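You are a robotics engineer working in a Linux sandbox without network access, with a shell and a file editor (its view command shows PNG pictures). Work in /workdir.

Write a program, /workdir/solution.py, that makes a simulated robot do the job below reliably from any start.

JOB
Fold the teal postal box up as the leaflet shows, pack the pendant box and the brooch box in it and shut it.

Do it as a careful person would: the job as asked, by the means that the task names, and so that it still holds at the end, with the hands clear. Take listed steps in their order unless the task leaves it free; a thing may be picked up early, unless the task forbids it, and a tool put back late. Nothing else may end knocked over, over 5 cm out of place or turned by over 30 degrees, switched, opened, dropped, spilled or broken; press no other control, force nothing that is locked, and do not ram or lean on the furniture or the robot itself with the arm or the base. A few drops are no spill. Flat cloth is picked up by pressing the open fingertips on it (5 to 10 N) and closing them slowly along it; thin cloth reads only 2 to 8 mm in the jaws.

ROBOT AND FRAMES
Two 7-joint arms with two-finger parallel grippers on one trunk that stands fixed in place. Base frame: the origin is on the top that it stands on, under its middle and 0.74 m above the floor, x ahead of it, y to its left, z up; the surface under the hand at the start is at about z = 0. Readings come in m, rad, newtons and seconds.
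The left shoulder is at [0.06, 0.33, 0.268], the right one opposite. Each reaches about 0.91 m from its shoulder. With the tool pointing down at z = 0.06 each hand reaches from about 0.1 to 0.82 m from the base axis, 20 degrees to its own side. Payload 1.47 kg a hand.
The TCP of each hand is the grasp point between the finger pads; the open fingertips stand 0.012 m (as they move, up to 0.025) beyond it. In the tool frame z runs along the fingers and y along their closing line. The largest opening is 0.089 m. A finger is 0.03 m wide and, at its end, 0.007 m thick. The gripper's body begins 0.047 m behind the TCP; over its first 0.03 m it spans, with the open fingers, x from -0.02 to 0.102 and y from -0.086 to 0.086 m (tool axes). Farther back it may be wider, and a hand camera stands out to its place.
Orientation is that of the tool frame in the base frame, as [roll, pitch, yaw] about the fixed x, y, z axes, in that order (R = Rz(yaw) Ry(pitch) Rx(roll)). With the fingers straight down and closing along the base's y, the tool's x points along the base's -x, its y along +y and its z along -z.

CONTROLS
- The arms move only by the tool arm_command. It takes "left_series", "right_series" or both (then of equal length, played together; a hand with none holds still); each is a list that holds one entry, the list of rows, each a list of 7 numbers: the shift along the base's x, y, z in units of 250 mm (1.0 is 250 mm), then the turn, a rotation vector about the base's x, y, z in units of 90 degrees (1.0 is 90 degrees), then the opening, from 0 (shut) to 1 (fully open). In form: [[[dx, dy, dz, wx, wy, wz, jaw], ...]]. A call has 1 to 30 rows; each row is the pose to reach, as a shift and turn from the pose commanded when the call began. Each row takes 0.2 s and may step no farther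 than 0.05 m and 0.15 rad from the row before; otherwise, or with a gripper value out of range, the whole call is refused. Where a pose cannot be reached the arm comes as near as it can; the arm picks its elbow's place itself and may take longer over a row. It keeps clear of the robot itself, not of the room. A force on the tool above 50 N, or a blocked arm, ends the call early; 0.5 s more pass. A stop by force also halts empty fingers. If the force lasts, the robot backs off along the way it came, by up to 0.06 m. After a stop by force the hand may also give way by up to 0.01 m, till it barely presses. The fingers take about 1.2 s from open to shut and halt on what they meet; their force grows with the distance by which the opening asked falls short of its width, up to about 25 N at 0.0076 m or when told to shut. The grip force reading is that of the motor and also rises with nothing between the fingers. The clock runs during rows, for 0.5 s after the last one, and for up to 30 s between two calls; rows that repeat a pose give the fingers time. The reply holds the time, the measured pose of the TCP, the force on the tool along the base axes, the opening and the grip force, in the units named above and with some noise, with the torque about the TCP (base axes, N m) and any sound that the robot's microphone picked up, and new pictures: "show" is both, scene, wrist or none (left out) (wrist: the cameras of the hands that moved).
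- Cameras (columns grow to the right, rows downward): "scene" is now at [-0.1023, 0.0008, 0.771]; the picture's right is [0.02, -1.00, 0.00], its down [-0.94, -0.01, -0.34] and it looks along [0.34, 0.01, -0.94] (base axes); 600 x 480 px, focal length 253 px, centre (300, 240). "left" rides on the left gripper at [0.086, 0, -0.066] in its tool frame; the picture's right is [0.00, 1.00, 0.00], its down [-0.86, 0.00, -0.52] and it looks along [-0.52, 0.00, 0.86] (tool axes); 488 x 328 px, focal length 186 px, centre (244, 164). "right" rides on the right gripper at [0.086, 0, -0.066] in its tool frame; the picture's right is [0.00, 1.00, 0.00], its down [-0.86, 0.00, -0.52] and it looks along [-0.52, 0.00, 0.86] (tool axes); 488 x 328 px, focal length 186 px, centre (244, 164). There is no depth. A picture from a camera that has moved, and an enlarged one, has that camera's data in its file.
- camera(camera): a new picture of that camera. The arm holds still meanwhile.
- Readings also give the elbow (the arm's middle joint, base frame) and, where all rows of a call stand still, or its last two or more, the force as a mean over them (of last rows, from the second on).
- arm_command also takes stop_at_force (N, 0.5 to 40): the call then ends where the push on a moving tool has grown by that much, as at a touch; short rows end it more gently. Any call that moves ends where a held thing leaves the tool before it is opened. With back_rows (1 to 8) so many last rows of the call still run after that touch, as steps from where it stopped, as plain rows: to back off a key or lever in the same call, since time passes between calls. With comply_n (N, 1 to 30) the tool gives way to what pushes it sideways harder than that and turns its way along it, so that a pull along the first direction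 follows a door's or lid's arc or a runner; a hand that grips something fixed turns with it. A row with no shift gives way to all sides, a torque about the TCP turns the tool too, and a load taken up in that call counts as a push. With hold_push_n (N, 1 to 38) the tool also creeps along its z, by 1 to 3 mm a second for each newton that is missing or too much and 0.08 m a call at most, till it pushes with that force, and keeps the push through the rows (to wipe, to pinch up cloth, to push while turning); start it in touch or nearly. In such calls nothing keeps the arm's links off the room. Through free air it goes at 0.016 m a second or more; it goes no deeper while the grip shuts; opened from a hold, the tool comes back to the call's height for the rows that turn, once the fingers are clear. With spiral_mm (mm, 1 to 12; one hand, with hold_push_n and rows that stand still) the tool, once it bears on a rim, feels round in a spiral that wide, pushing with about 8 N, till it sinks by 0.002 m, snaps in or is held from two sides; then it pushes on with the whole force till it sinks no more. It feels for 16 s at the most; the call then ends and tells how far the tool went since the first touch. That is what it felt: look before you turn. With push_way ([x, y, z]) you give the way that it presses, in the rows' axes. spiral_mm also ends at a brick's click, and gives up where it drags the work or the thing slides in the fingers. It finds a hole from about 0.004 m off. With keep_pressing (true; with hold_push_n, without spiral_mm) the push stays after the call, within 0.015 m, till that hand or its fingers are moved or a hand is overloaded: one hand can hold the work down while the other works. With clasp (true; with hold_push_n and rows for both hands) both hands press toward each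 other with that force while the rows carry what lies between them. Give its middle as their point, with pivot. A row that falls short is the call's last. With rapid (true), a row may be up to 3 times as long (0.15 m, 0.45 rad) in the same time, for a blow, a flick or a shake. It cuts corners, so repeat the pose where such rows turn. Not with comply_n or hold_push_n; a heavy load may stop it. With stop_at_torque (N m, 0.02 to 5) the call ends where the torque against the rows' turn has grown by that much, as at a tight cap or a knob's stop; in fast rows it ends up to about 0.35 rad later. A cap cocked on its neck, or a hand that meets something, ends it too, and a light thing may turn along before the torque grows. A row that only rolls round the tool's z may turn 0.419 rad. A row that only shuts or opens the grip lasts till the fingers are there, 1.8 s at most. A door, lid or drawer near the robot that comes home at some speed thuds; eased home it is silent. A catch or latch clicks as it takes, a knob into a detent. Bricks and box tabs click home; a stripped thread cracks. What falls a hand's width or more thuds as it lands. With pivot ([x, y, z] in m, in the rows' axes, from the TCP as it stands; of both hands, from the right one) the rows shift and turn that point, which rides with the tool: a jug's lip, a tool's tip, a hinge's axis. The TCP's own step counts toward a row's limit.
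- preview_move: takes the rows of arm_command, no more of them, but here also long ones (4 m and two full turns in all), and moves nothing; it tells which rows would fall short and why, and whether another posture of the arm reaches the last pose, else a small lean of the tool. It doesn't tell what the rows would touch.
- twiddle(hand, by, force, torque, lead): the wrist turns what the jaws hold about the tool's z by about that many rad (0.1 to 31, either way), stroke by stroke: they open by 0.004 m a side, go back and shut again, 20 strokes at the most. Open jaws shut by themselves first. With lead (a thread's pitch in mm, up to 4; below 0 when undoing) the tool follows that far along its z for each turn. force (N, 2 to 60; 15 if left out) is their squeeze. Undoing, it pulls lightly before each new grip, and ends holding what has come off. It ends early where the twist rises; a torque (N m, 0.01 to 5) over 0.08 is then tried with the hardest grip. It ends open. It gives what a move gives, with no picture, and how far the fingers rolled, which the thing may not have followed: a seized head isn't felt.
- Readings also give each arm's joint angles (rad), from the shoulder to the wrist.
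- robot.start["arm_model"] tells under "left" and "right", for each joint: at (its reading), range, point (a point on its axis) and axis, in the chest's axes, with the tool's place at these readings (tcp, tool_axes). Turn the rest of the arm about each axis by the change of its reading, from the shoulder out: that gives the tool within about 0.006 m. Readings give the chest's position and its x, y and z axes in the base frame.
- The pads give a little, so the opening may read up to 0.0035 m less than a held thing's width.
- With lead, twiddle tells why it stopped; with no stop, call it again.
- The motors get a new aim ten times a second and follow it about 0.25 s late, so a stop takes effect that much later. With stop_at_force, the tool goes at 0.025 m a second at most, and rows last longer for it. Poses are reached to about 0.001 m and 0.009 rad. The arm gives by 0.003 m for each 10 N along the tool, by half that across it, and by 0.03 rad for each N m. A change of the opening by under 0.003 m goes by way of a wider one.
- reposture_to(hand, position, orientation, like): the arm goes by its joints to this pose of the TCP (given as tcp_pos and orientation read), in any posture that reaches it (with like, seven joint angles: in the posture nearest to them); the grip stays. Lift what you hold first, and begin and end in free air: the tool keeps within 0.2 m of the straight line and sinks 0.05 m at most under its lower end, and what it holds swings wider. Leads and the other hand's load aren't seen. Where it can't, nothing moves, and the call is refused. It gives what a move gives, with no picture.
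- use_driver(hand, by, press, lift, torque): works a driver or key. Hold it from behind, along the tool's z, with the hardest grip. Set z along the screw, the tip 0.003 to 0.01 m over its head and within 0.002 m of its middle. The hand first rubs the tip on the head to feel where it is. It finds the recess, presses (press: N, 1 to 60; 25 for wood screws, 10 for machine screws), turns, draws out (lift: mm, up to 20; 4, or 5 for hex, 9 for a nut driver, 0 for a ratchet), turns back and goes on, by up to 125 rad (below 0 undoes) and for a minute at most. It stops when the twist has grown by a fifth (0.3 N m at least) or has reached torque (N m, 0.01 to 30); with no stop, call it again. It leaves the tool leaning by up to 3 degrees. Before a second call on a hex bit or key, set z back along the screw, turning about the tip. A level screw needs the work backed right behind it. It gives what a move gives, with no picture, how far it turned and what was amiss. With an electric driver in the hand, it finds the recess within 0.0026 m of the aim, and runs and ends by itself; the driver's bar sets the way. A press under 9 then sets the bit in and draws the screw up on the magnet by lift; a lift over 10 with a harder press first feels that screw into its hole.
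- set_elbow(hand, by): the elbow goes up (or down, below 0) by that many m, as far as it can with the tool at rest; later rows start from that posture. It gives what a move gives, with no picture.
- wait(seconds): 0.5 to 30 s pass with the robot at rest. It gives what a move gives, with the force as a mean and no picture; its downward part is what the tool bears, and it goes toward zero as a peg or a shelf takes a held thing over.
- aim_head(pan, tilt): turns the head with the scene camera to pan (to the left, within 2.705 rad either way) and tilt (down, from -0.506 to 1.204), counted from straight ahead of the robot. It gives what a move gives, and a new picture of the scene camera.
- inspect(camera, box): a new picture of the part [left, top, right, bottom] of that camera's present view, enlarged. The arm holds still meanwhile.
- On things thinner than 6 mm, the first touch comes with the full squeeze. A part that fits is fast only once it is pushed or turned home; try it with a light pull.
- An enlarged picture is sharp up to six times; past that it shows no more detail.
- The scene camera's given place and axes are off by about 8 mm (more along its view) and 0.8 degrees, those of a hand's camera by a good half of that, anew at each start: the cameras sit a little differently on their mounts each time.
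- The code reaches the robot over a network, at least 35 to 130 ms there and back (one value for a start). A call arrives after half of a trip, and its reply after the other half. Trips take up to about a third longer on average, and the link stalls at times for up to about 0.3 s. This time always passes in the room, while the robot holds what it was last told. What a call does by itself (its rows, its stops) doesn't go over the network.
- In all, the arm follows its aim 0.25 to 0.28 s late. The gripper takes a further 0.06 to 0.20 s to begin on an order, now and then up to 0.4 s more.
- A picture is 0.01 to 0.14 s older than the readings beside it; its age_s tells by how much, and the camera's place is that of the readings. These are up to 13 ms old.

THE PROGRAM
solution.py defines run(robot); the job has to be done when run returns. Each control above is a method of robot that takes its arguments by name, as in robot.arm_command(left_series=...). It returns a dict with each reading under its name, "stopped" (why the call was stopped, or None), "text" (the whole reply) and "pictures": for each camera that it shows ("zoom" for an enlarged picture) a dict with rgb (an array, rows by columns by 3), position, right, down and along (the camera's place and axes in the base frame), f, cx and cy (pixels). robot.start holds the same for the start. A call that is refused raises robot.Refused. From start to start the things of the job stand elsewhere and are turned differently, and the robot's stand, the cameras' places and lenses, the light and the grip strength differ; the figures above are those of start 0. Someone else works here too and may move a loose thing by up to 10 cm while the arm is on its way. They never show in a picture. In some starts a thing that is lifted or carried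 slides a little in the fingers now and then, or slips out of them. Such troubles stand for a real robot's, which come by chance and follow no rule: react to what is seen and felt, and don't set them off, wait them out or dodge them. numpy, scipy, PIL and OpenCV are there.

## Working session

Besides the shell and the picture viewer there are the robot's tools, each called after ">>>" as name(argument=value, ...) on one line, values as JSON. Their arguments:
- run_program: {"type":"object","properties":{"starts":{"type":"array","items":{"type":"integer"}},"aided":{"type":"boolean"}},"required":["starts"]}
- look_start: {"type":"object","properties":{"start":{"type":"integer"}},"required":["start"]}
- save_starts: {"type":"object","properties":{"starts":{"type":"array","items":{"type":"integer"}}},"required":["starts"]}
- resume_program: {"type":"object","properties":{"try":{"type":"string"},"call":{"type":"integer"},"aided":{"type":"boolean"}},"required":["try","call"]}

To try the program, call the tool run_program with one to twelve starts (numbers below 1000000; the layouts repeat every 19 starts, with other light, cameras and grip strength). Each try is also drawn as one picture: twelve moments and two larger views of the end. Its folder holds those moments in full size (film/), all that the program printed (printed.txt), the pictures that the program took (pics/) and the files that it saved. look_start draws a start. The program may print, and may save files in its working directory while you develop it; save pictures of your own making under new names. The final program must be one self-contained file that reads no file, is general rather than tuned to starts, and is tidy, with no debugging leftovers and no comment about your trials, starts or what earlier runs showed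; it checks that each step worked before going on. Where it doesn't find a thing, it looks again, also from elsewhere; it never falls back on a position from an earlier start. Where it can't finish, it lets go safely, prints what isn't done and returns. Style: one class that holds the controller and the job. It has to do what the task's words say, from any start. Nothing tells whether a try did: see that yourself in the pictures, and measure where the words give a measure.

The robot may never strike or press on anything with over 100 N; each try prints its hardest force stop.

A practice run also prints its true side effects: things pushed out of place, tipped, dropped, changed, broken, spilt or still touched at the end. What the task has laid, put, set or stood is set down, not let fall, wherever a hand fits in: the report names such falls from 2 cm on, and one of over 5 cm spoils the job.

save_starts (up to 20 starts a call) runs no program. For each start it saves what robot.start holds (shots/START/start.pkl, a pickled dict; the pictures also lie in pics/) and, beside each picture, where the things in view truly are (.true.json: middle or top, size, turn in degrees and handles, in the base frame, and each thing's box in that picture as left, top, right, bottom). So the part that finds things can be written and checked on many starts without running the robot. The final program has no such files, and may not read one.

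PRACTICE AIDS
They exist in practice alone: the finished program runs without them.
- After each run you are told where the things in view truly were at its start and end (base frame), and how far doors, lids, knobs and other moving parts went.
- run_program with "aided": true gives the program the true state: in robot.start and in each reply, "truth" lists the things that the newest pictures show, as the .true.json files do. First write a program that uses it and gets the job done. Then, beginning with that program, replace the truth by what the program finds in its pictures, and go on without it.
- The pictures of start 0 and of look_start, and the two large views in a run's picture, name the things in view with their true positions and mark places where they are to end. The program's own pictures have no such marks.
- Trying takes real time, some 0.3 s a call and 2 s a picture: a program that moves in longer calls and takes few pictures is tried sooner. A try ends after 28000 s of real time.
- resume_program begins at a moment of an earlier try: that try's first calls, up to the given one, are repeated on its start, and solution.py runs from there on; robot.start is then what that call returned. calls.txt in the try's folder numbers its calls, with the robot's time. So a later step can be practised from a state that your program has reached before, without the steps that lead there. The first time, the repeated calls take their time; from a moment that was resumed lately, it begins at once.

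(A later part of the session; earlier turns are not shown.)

```bash
cd /workdir && cp -r src old/src_082 && wc -l src/*.py && ls runs | tail -15
```

```text
   245 src/a_head.py
    39 src/b_class.py
   166 src/c_arms.py
    61 src/d_shape.py
   328 src/e_vision.py
   187 src/f_motion.py
   132 src/g_plan.py
   444 src/h_tasks.py
   409 src/i_job.py
    81 src/z_dev.py
  2092 total
079_start17
080_start17
081_start17
082_start20
082_start22
082_start29
082_start30
082_start31
082_start32
082_start35
082_start36
082_start37
082_start40
082_start43
082_start44
```

```bash
cd /workdir && cat src/a_head.py src/b_class.py src/c_arms.py
```

```text
"""Fold the teal postal box, pack the pendant box and the brooch box in it and shut it.

Lengths are in mm and angles in degrees; only joint angles are in rad. The box frame has its
origin under the middle of the box's floor, with u to the right, v toward the lid and z up. A
pose on the table is (x, y, yaw). A way point gives the middle between the fingertips, the
tool's axes and the opening.
"""
import itertools
import re
from collections import Counter, namedtuple
from functools import partial

import cv2
import numpy as np
from scipy import ndimage, optimize, sparse
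from scipy.sparse.csgraph import dijkstra
from scipy.spatial import cKDTree
from scipy.spatial.transform import Rotation

HANDS = ('left', 'right')
OTHER = {'left': 'right', 'right': 'left'}
SIDE = {'left': -1, 'right': 1}
OPEN = 89.0
UP = np.array([0.0, 0.0, 1.0])

TABLE = (1200, 800)
LEAFLET = (420, 193, 265, 134)  # width, depth, height, run of the sloping sheet
ITEMS = {'pendant box': (52, 78, 18), 'brooch box': (50, 50, 18)}
CARD = 3.0
MAST_SLANT = -0.275
SHYNESS = 10  # the robot refuses to swing an arm closer than this to the other
SLOTS = -20  # a hand that presses on the floor ahead of this v may catch in the tabs' slots
BOX = 'postal box'
STYLES = ((0, 0), (0.7, 0), (-0.7, 0))

# Grips on a small box, the best first: the lean, whether lengthwise, and how far off its middle
GRIPS = ((0, 0, 0), (0, 1, 0), (25, 0, 0), (25, 1, 5), (25, 0, 18), (40, 0, 10), (40, 1, 5))
BEARINGS = np.arange(0, 360, 45)

# The creases that the inner wall's tabs hold fast
LOCKED = {'front wall': 89.5, 'wall top': 83, 'inner wall': 96.5,
          **{f'{name} {part}': 89.5 for name in SIDE for part in ('side', 'front ear')}}

Way = namedtuple('Way', 'tip axes opening')
Panel = namedtuple('Panel', 'parent hinge outward outline')
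Solid = namedtuple('Solid', 'planes cut edges rim points')
View = namedtuple('View', 'camera position axes f centre shape colours hidden')
Option = namedtuple('Option', 'hold path act')
Task = namedtuple('Task', 'name options shapes done')
Fit = namedtuple('Fit', 'quality pose shape')
Errand = namedtuple('Errand', 'score hand posture balls grip width poses')
Plan = namedtuple('Plan', 'option hand postures balls')


def cos(angle):
    return np.cos(np.radians(angle))


def sin(angle):
    return np.sin(np.radians(angle))


def ray(angle):
    return np.stack([cos(angle), sin(angle)], -1)


def turn(vector):
    """The rotation matrix of a rotation vector in degrees."""
    return Rotation.from_rotvec(np.radians(vector)).as_matrix()


def turn_between(first, second):
    """The rotation vector, in degrees, that takes the first axes to the second."""
    return np.degrees(Rotation.from_matrix(second @ np.swapaxes(first, -1, -2)).as_rotvec())


def spin(yaw):
    return turn(np.multiply.outer(yaw, UP))


def wrap(angle, period=360):
    return (angle + period / 2) % period - period / 2


def tool(camera, toward=0, lean=0):
    """Tool axes: fingers down, the hand camera at a bearing, the top leaning toward another."""
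    return turn(lean * np.r_[ray(toward + 90), 0]) @ spin(camera) @ np.diag([1.0, -1.0, -1.0])


def way(point, axes, opening, corner=(0, 0)):
    """The way point that puts a corner (tool x, y) of the fingertips' plane on a point."""
    return Way(np.asarray(point, float) - axes[:, :2] @ corner, axes, opening)


def touching(point, normal, axes, opening):
    """The way point at which the fingertips touch a face at a point."""
    corners = np.array([(x, y * (opening / 2 + 6.5)) for x in (-15, 15) for y in (-1, 1)])
    heights = corners @ (normal @ axes[:, :2])
    weights = np.exp((heights.min() - heights) / 0.3)
    return way(point, axes, opening, weights @ corners / weights.sum())


def raised(point, height):
    return point._replace(tip=point.tip * [1, 1, 0] + height * UP)


def lifted(point, height):
    return point._replace(tip=point.tip + np.multiply.outer(height, UP))


def place(points, pose):
    """Points of a thing in the base frame, for one pose or an array of them."""
    pose = np.asarray(pose, float)
    return points @ np.swapaxes(spin(pose[..., 2]), -1, -2) + (pose * [1, 1, 0])[..., None, :]


def local(points, pose):
    return (points - [pose[0], pose[1], 0]) @ spin(pose[2])


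def placed(point, pose):
    return Way(place(point.tip[None], pose)[..., 0, :], spin(pose[..., 2]) @ point.axes,
               point.opening)


def between(first, second, share):
    return Way(first.tip + share * (second.tip - first.tip),
               turn(share * turn_between(first.axes, second.axes)) @ first.axes,
               first.opening + share * (second.opening - first.opening))


def spaced(path, step, swing):
    """A path with way points put in, so that none is over a step or a swing from the last."""
    points = [path[0]]
    for first, second in zip(path, path[1:]):
        count = int(max(np.linalg.norm(second.tip - first.tip) / step,
                        np.linalg.norm(turn_between(first.axes, second.axes)) / swing) - 1e-6) + 1
        points += [between(first, second, (i + 1) / count) for i in range(count)]
    return points


def pose_change(first, second):
    return np.concatenate([(second - first)[..., :2], wrap(second - first)[..., 2:]], -1)


def pose_distance(first, second):
    return np.linalg.norm(pose_change(first, second) * [1, 1, 3], axis=-1)


def finger_reach(opening):
    """How far the fingertips stand beyond the TCP; they swing on 55 mm links."""
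    return np.sqrt(55 ** 2 - (opening / 2 - 9.035) ** 2) - 30.04


def block_distance(points, middle, half):
    beyond = np.abs(points - middle) - half
    return np.linalg.norm(np.maximum(beyond, 0), axis=-1) + np.minimum(beyond.max(-1), 0)


def gap(first, second):
    """The least gap between two sets of balls (x, y, z, radius)."""
    first, second = np.float32(first), np.swapaxes(np.float32(second), -1, -2)
    squares = ((first[..., :3] ** 2).sum(-1, keepdims=True) - 2 * first[..., :3] @ second[..., :3, :]
               + (second[..., :3, :] ** 2).sum(-2, keepdims=True))
    return ((np.sqrt(np.abs(squares)) - second[..., 3:, :]).min(-1) - first[..., 3]).min(-1)


def thinned(points, cell):
    """One of the points from each cell of a grid, the outermost."""
    points = points[np.argsort(-np.linalg.norm(points, axis=1))]
    return points[np.sort(np.unique(points // cell, axis=0, return_index=True)[1])]


def as_balls(points):
    return np.concatenate([points, np.zeros_like(points[..., :1])], -1)


def blank():
    """The panels of the flat blank, each with the crease that joins it to its parent."""
    def mirrored(half):
        return half + [(-u, v) for u, v in half[::-1]]

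    panels = {
        'floor': Panel(None, (0, 64), 270, mirrored([(86.5, -64), (86.5, 64)])),
        'front wall': Panel('floor', (0, -64), 270, mirrored([(87.5, -64), (87.5, -109.2)])),
        'wall top': Panel('front wall', (0, -109.2), 270,
                          mirrored([(86, -109.2), (86, -115.7)])),
        'inner wall': Panel('wall top', (0, -115.7), 270,
                            mirrored([(83.5, -115.7), (81, -158.5)])),
        'back wall': Panel('floor', (0, 64), 90, mirrored([(86, 64), (86, 109.3)])),
        'lid': Panel('back wall', (0, 109.3), 90, mirrored([(82, 109.3), (82, 227)])),
        'flap': Panel('lid', (0, 227), 90, mirrored([(76, 227), (65.5, 264)]))}
    for name, s in SIDE.items():
        side, outward = f'{name} side', 90 - 90 * s
        panels[side] = Panel('floor', (86.5 * s, 0), outward, [
            (u * s, v) for u, v in [(86.5, -61), (131, -61), (131, 61), (86.5, 61)]])
        for ear, t, tip in (('front', -1, 119), ('back', 1, 113)):
            panels[f'{name} {ear} ear'] = Panel(side, (109 * s, 61 * t), 180 - 90 * t, [
                (u * s, v * t) for u, v in
                [(89.5, 61), (129.5, 61), (129.5, tip - 20), (120.5, tip), (89.5, tip)]])
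        panels[f'{name} wing'] = Panel('lid', (82 * s, 181), outward, [
            (u * s, v) for u, v in
            [(82, 115), (94, 120), (104, 130), (118.5, 156), (118.5, 206), (82, 220)]])
    return panels


def solid(outline, height, creases=()):
    """A convex prism: its planes, which of them show cut card, and samples of its shape."""
    corners = np.array(outline, float)
    planes, cut, edges, rim = [(0, 0, 1, height), (0, 0, -1, 0)], [False, False], [], []
    for first, second in zip(corners, np.roll(corners, -1, 0)):
        length = np.linalg.norm(second - first)
        along = (second - first) / length
        normal = np.array([along[1], -along[0]])
        normal *= np.sign(normal @ (first - corners.mean(0)))
        planes.append((*normal, 0, normal @ first))
        cut.append(bool(creases) and not any(
            np.abs((np.array([first, second]) - hinge) @ ray(outward)).max() < 0.1
            for hinge, outward in creases))
        count = int(length / 4) + 1
        edges += [(*(first + along * length * (i + 0.5) / count), z, *along, 0)
                  for i in range(count) for z in (0, height)]
        rim += [(*point, height)
                for point in np.linspace(first, second, int(length / 40) + 1, endpoint=False)]
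    low, high = corners.min(0), corners.max(0)
    grid = np.array(list(itertools.product(
        *(np.linspace(a + 1, b - 1, int((b - a) / 18) + 2) for a, b in zip(low, high)), [height])))
    planes = np.array(planes, float)
    inside = (grid @ planes[:, :3].T <= planes[:, 3]).all(1)
    return Solid(planes, np.array(cut), np.array(edges), np.array(rim), grid[inside])


PANELS = blank()
SOLIDS = {name: solid(panel.outline, CARD, [(other.hinge, other.outward)
                                            for other in PANELS.values()
                                            if other is panel or other.parent == name])
          for name, panel in PANELS.items()}
SOLIDS.update({name: solid([(a / 2, b / 2), (-a / 2, b / 2), (-a / 2, -b / 2), (a / 2, -b / 2)], c)
               for name, (a, b, c) in ITEMS.items()})


class Setback(Exception):
    """A step didn't go as planned."""


class BoxFolder:
    """The controller of both arms, and the job."""

    def __init__(self, robot):
        self.robot = robot
        self.reading = robot.start
        self.arms = {hand: self.read_arm(hand) for hand in HANDS}
        self.aim = {hand: self.measured(hand) for hand in HANDS}
        self.mounts = {camera: np.zeros(6) for camera in ('scene', *HANDS)}
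        self.greys = {camera: (np.zeros(2), 120) for camera in self.mounts}
        self.table = np.array([100.0, 0.0, 90.0])
        self.edge_heights = np.zeros(4)
        self.leaflet = None
        self.poses = dict.fromkeys([BOX, *ITEMS])
        self.folds = dict.fromkeys([*PANELS, 'reared'], 0.0)
        self.barred = {hand: [] for hand in HANDS}
        self.bad_places = []
        self.tries = Counter()
        self.stops = {hand: self.free_postures(hand) for hand in HANDS}

    @property
    def pose(self):
        return self.poses[BOX]

    def joints(self, hand):
        return np.array([self.reading[f'{hand}_joint angles']])

    def measured(self, hand):
        axes = Rotation.from_euler('xyz', self.reading[f'{hand}_orientation']).as_matrix()
        opening = np.clip(self.reading[f'{hand}_gripper_width'] * 1000, 0, OPEN)
        tcp = np.array(self.reading[f'{hand}_tcp_pos']) * 1000
        return Way(tcp + axes[:, 2] * finger_reach(opening), axes, opening)

    def tip(self, hand):
        return local(self.measured(hand).tip, self.pose)

    def force(self, hand):
        return self.reading[f'{hand}_force'] @ spin(self.pose[2])

    # Arms and clearances

    def read_arm(self, hand):
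        model, chest = self.robot.start['arm_model'][hand], self.robot.start['chest position']
        points = (np.array(model['point']) + chest) * 1000
        axes = np.array(model['axis'])
        axes /= np.linalg.norm(axes, axis=1, keepdims=True)
        twists = np.zeros((7, 4, 4))
        twists[:, :3, :3] = np.cross(np.eye(3), axes[:, None])
        twists[:, :3, 3] = np.cross(points, axes)
        end = np.eye(4)
        end[:3, :3] = Rotation.from_matrix(np.transpose(model['tool_axes'])).as_matrix()
        end[:3, 3] = (np.array(model['tcp']) + chest) * 1000
        return {'points': points, 'axes': axes, 'twists': twists, 'end': end,
                'at': np.array(model['at']), 'range': np.array(model['range'])}

    def links(self, hand, joints):
        """Points and directions of the joints' axes, the TCP and the tool's axes."""
        arm, frame, points, axes = self.arms[hand], np.eye(4), [], []
        for i, twist in enumerate(arm['twists']):
            angle = (joints[:, i] - arm['at'][i])[:, None, None]
            frame = frame @ (np.eye(4) + np.sin(angle) * twist
                             + (1 - np.cos(angle)) * (twist @ twist))
            points.append(frame[:, :3, :3] @ arm['points'][i] + frame[:, :3, 3])
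            axes.append(frame[:, :3, :3] @ arm['axes'][i])
        frame = frame @ arm['end']
        return np.stack(points, 1), np.stack(axes, 1), frame[:, :3, 3], frame[:, :3, :3]

    @staticmethod
    def jacobian(points, axes, tcp):
        """How fast each joint shifts (in m) and turns (in rad) the tool."""
        return np.concatenate([np.cross(axes, tcp[:, None] - points) / 1000, axes], 2)

    def follow(self, hand, joints, point, rounds=3, free=np.ones(7)):
        """Joint angles at a way point, by least joint motion, as the robot itself moves."""
        tcp = point.tip - point.axes[..., 2] * finger_reach(point.opening)
        for done in range(rounds + 1):
            points, axes, at, now = self.links(hand, joints)
            miss = np.c_[(tcp - at) / 1000, np.radians(turn_between(now, point.axes))]
            if done == rounds or np.abs(miss).max() < 3e-4:
                break
            rates = self.jacobian(points, axes, at) * free[:, None]
            square = np.swapaxes(rates, 1, 2) @ rates + 1e-5 * np.eye(6)
            step = (rates @ np.linalg.solve(square, miss[..., None]))[..., 0]
            joints = joints + step * np.minimum(1, 0.4 / np.abs(step).max(1, keepdims=True))
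        return joints, np.abs(miss).max(1) < 4e-3

    def posture(self, hand, point, style=(0, 0)):
        """Joint angles at a way point; style is the elbow's swivel and the forearm's roll."""
        tip, axes = np.reshape(point.tip, (-1, 3)), np.reshape(point.axes, (-1, 3, 3))
        out = tip - 270 * axes[:, :, 2] - self.arms[hand]['points'][0]
        bearing = np.arctan2(out[:, 1], out[:, 0])
        far = np.hypot(out[:, 0], out[:, 1])
        joints = np.zeros((len(tip), 7))
        joints[:, 0] = SIDE[hand] * bearing - style[0]
        joints[:, 1] = np.interp(far, (200, 700), (-0.4, 0.8))
        joints[:, 2], joints[:, 4] = style
        joints[:, 3] = np.interp(far, (200, 700), (2.9, 1.4))
        joints[:, 5] = np.interp(far, (200, 700), (0.6, 1.0))
        camera = np.arctan2(axes[:, 1, 0], axes[:, 0, 0])
        joints[:, 6] = SIDE[hand] * (bearing - camera) + style[1]
        joints, found = self.follow(hand, joints, Way(tip, axes, point.opening), 12,
                                    np.arange(7) != 2)
        joints[:, ::2] = wrap(joints[:, ::2], 2 * np.pi)
        return joints, found

    def joint_room(self, hand, joints):
        """What is left, in rad, before a joint limit or a stretched, singular or barred posture."""
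        low, high = self.arms[hand]['range'].T
        room = np.minimum(joints - low, high - joints)
        room[:, 3] = 2 * np.minimum(room[:, 3], joints[:, 3] - 0.82)
        rates = self.jacobian(*self.links(hand, joints)[:3])
        weakest = np.sqrt(np.abs(np.linalg.eigvalsh(np.swapaxes(rates, 1, 2) @ rates)[:, 0]))
        return np.min([room.min(1), 5 * (weakest - 0.015),
                       *(np.abs(joints - barred).max(1) - 0.15 for barred in self.barred[hand])], 0)

    @staticmethod
    def hand_balls(point):
        """Balls that fill the gripper; the first four are the fingers."""
        half, back = point.opening / 2, finger_reach(point.opening)
        balls = [(0, s * (half + 4), -z, 15) for z in (12, 34) for s in (-1, 1)]
        balls += [(0, s * (half + 24), -54, 18) for s in (-1, 1)]
        balls += [(0, s * (half / 2 + 32), -back - 55, 20) for s in (-1, 1)]
        balls += [(x, y, z - back, r) for x, y, z, r in (
            (1, -24, -73, 28), (1, 24, -73, 28), (1, -22, -102, 30), (1, 22, -102, 30),
            (0, 0, -132, 42), (0, 0, -172, 42), (0, 0, -212, 43), (0, 0, -254, 44),
            (-42, 0, -93, 21), (-42, 0, -110, 21), (88, 0, -83, 27), (54, 0, -108, 20))]
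        balls = np.array(balls, float)
        middles = balls[:, :3] @ np.swapaxes(point.axes, -1, -2) + point.tip[..., None, :]
        return np.concatenate([middles, balls[:, 3:] + 0 * middles[..., :1]], -1)

    @staticmethod
    def arm_balls(hand, points, axes):
        """Seventeen balls that fill the arm; the first five are its foot and shoulder."""
        shoulder, upper, elbow, wrist = (points[:, i] for i in (1, 2, 3, 4))
        hump, along = -SIDE[hand] * axes, SIDE[hand] * axes[:, 4]
        balls = [(shoulder - UP * z, r) for z, r in ((245, 62), (170, 52), (90, 54), (0, 58))]
        balls += [(shoulder - 85 * hump[:, 1], 56),
                  (0.7 * shoulder + 0.3 * upper - 75 * hump[:, 1], 58),
                  (0.5 * shoulder + 0.5 * upper - 25 * hump[:, 1], 58), (0.2 * shoulder + 0.8 * upper, 52),
                  (elbow, 56), (elbow + 75 * hump[:, 3], 60),
                  (wrist - 270 * along + 35 * hump[:, 3], 58)]
        balls += [(wrist - d * along, 46) for d in (210, 160, 110)]
        balls += [(wrist - 60 * along + 35 * hump[:, 5], 44), (wrist + 55 * hump[:, 5], 42),
                  (wrist, 42)]
        return np.stack([np.c_[middle, np.full(len(points), r)] for middle, r in balls], 1)

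    def balls(self, hand, joints, opening):
        """Balls that fill an arm and its gripper, for each set of joint angles."""
        points, axes, tcp, now = self.links(hand, joints)
        point = Way(tcp + now[..., 2] * finger_reach(opening), now, opening)
        return np.concatenate([self.arm_balls(hand, points, axes), self.hand_balls(point)], 1)

    def balls_now(self, hand):
        return self.balls(hand, self.joints(hand), self.measured(hand).opening)[0]

    def leaflet_distance(self, points):
        width, depth, height, run = LEAFLET
        a, b, z = np.moveaxis(local(points, self.leaflet), -1, 0)
        front = (z * run - b * height) / np.hypot(run, height)
        beyond = np.stack([np.abs(a) - width / 2, np.max([front, b - depth, z - height], 0)])
        return np.linalg.norm(np.maximum(beyond, 0), axis=0) + np.minimum(beyond.max(0), 0)

    def beyond_edges(self, points):
        """How far points lie beyond the table's four edges."""
        a, b, _ = np.moveaxis(local(points, self.table), -1, 0)
        return np.stack([a, b, -a, -b], -1) - np.tile(TABLE, 2) / 2

    def room(self, balls, ignore=()):
        """The gap between balls and the walls, the leaflet, the mast and the small boxes."""
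        points = balls[..., :3]
        x, y, z = np.moveaxis(points, -1, 0)
        over_edges = np.maximum(-self.beyond_edges(points), z[..., None] - self.edge_heights)
        mast = np.min([np.hypot(x - MAST_SLANT * np.maximum(z - 120, 0), y) - 22,
                       np.maximum(np.hypot(x, y) - 52, z - 100),
                       block_distance(points, (-20, 0, 105), (92, 26, 17))], 0)
        flat = z + balls[..., 3] < CARD + 1  # flat card slides under the mast's foot
        distances = [over_edges.min(-1) - 8, np.where(flat, np.inf, mast)]
        if self.leaflet is not None:
            distances.append(self.leaflet_distance(points) - 6)
        distances += [block_distance(local(points, self.poses[item]), 0, np.divide(size, (2, 2, 1)))
                      for item, size in ITEMS.items()
                      if item not in ignore and self.poses[item] is not None]
        return (np.min(distances, 0) - balls[..., 3]).min(-1)

    def foot(self, hand):
        return np.array([(*self.arms[hand]['points'][0, :2], z, r)
                         for z, r in ((5, 68), (60, 54), (120, 52), (180, 54), (268, 58))])

    def clearance(self, hand, balls, ignore=()):
        """The gap between an arm and all that stands still, but for the postal box."""
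        wrist_down, fingers, palm = balls[..., 14:, :], balls[..., 17:21, :], balls[..., 21:, :]
        foot = self.foot(OTHER[hand])
        return np.min([self.room(balls[..., 4:, :], ignore),
                       gap(wrist_down, balls[..., :7, :]) - 12,
                       gap(balls[..., 7:, :], foot) - 8, gap(fingers, foot) - 36,
                       gap(palm, foot) - 22, (palm[..., 2] - palm[..., 3]).min(-1) + 15], 0)

    def box_room(self, points, poses, ignore=()):
        """The gap between points of a box and all else, the table's rim included."""
        balls = as_balls(place(points, poses))
        lying = np.where(points[:, 2] < 8, -self.beyond_edges(balls[..., :3]).max(-1), np.inf)
        feet = np.r_[self.foot('left'), self.foot('right')]
        return np.min([self.room(balls, [*ignore, *self.contents()]), gap(balls, feet),
                       lying.min(-1)], 0)
```

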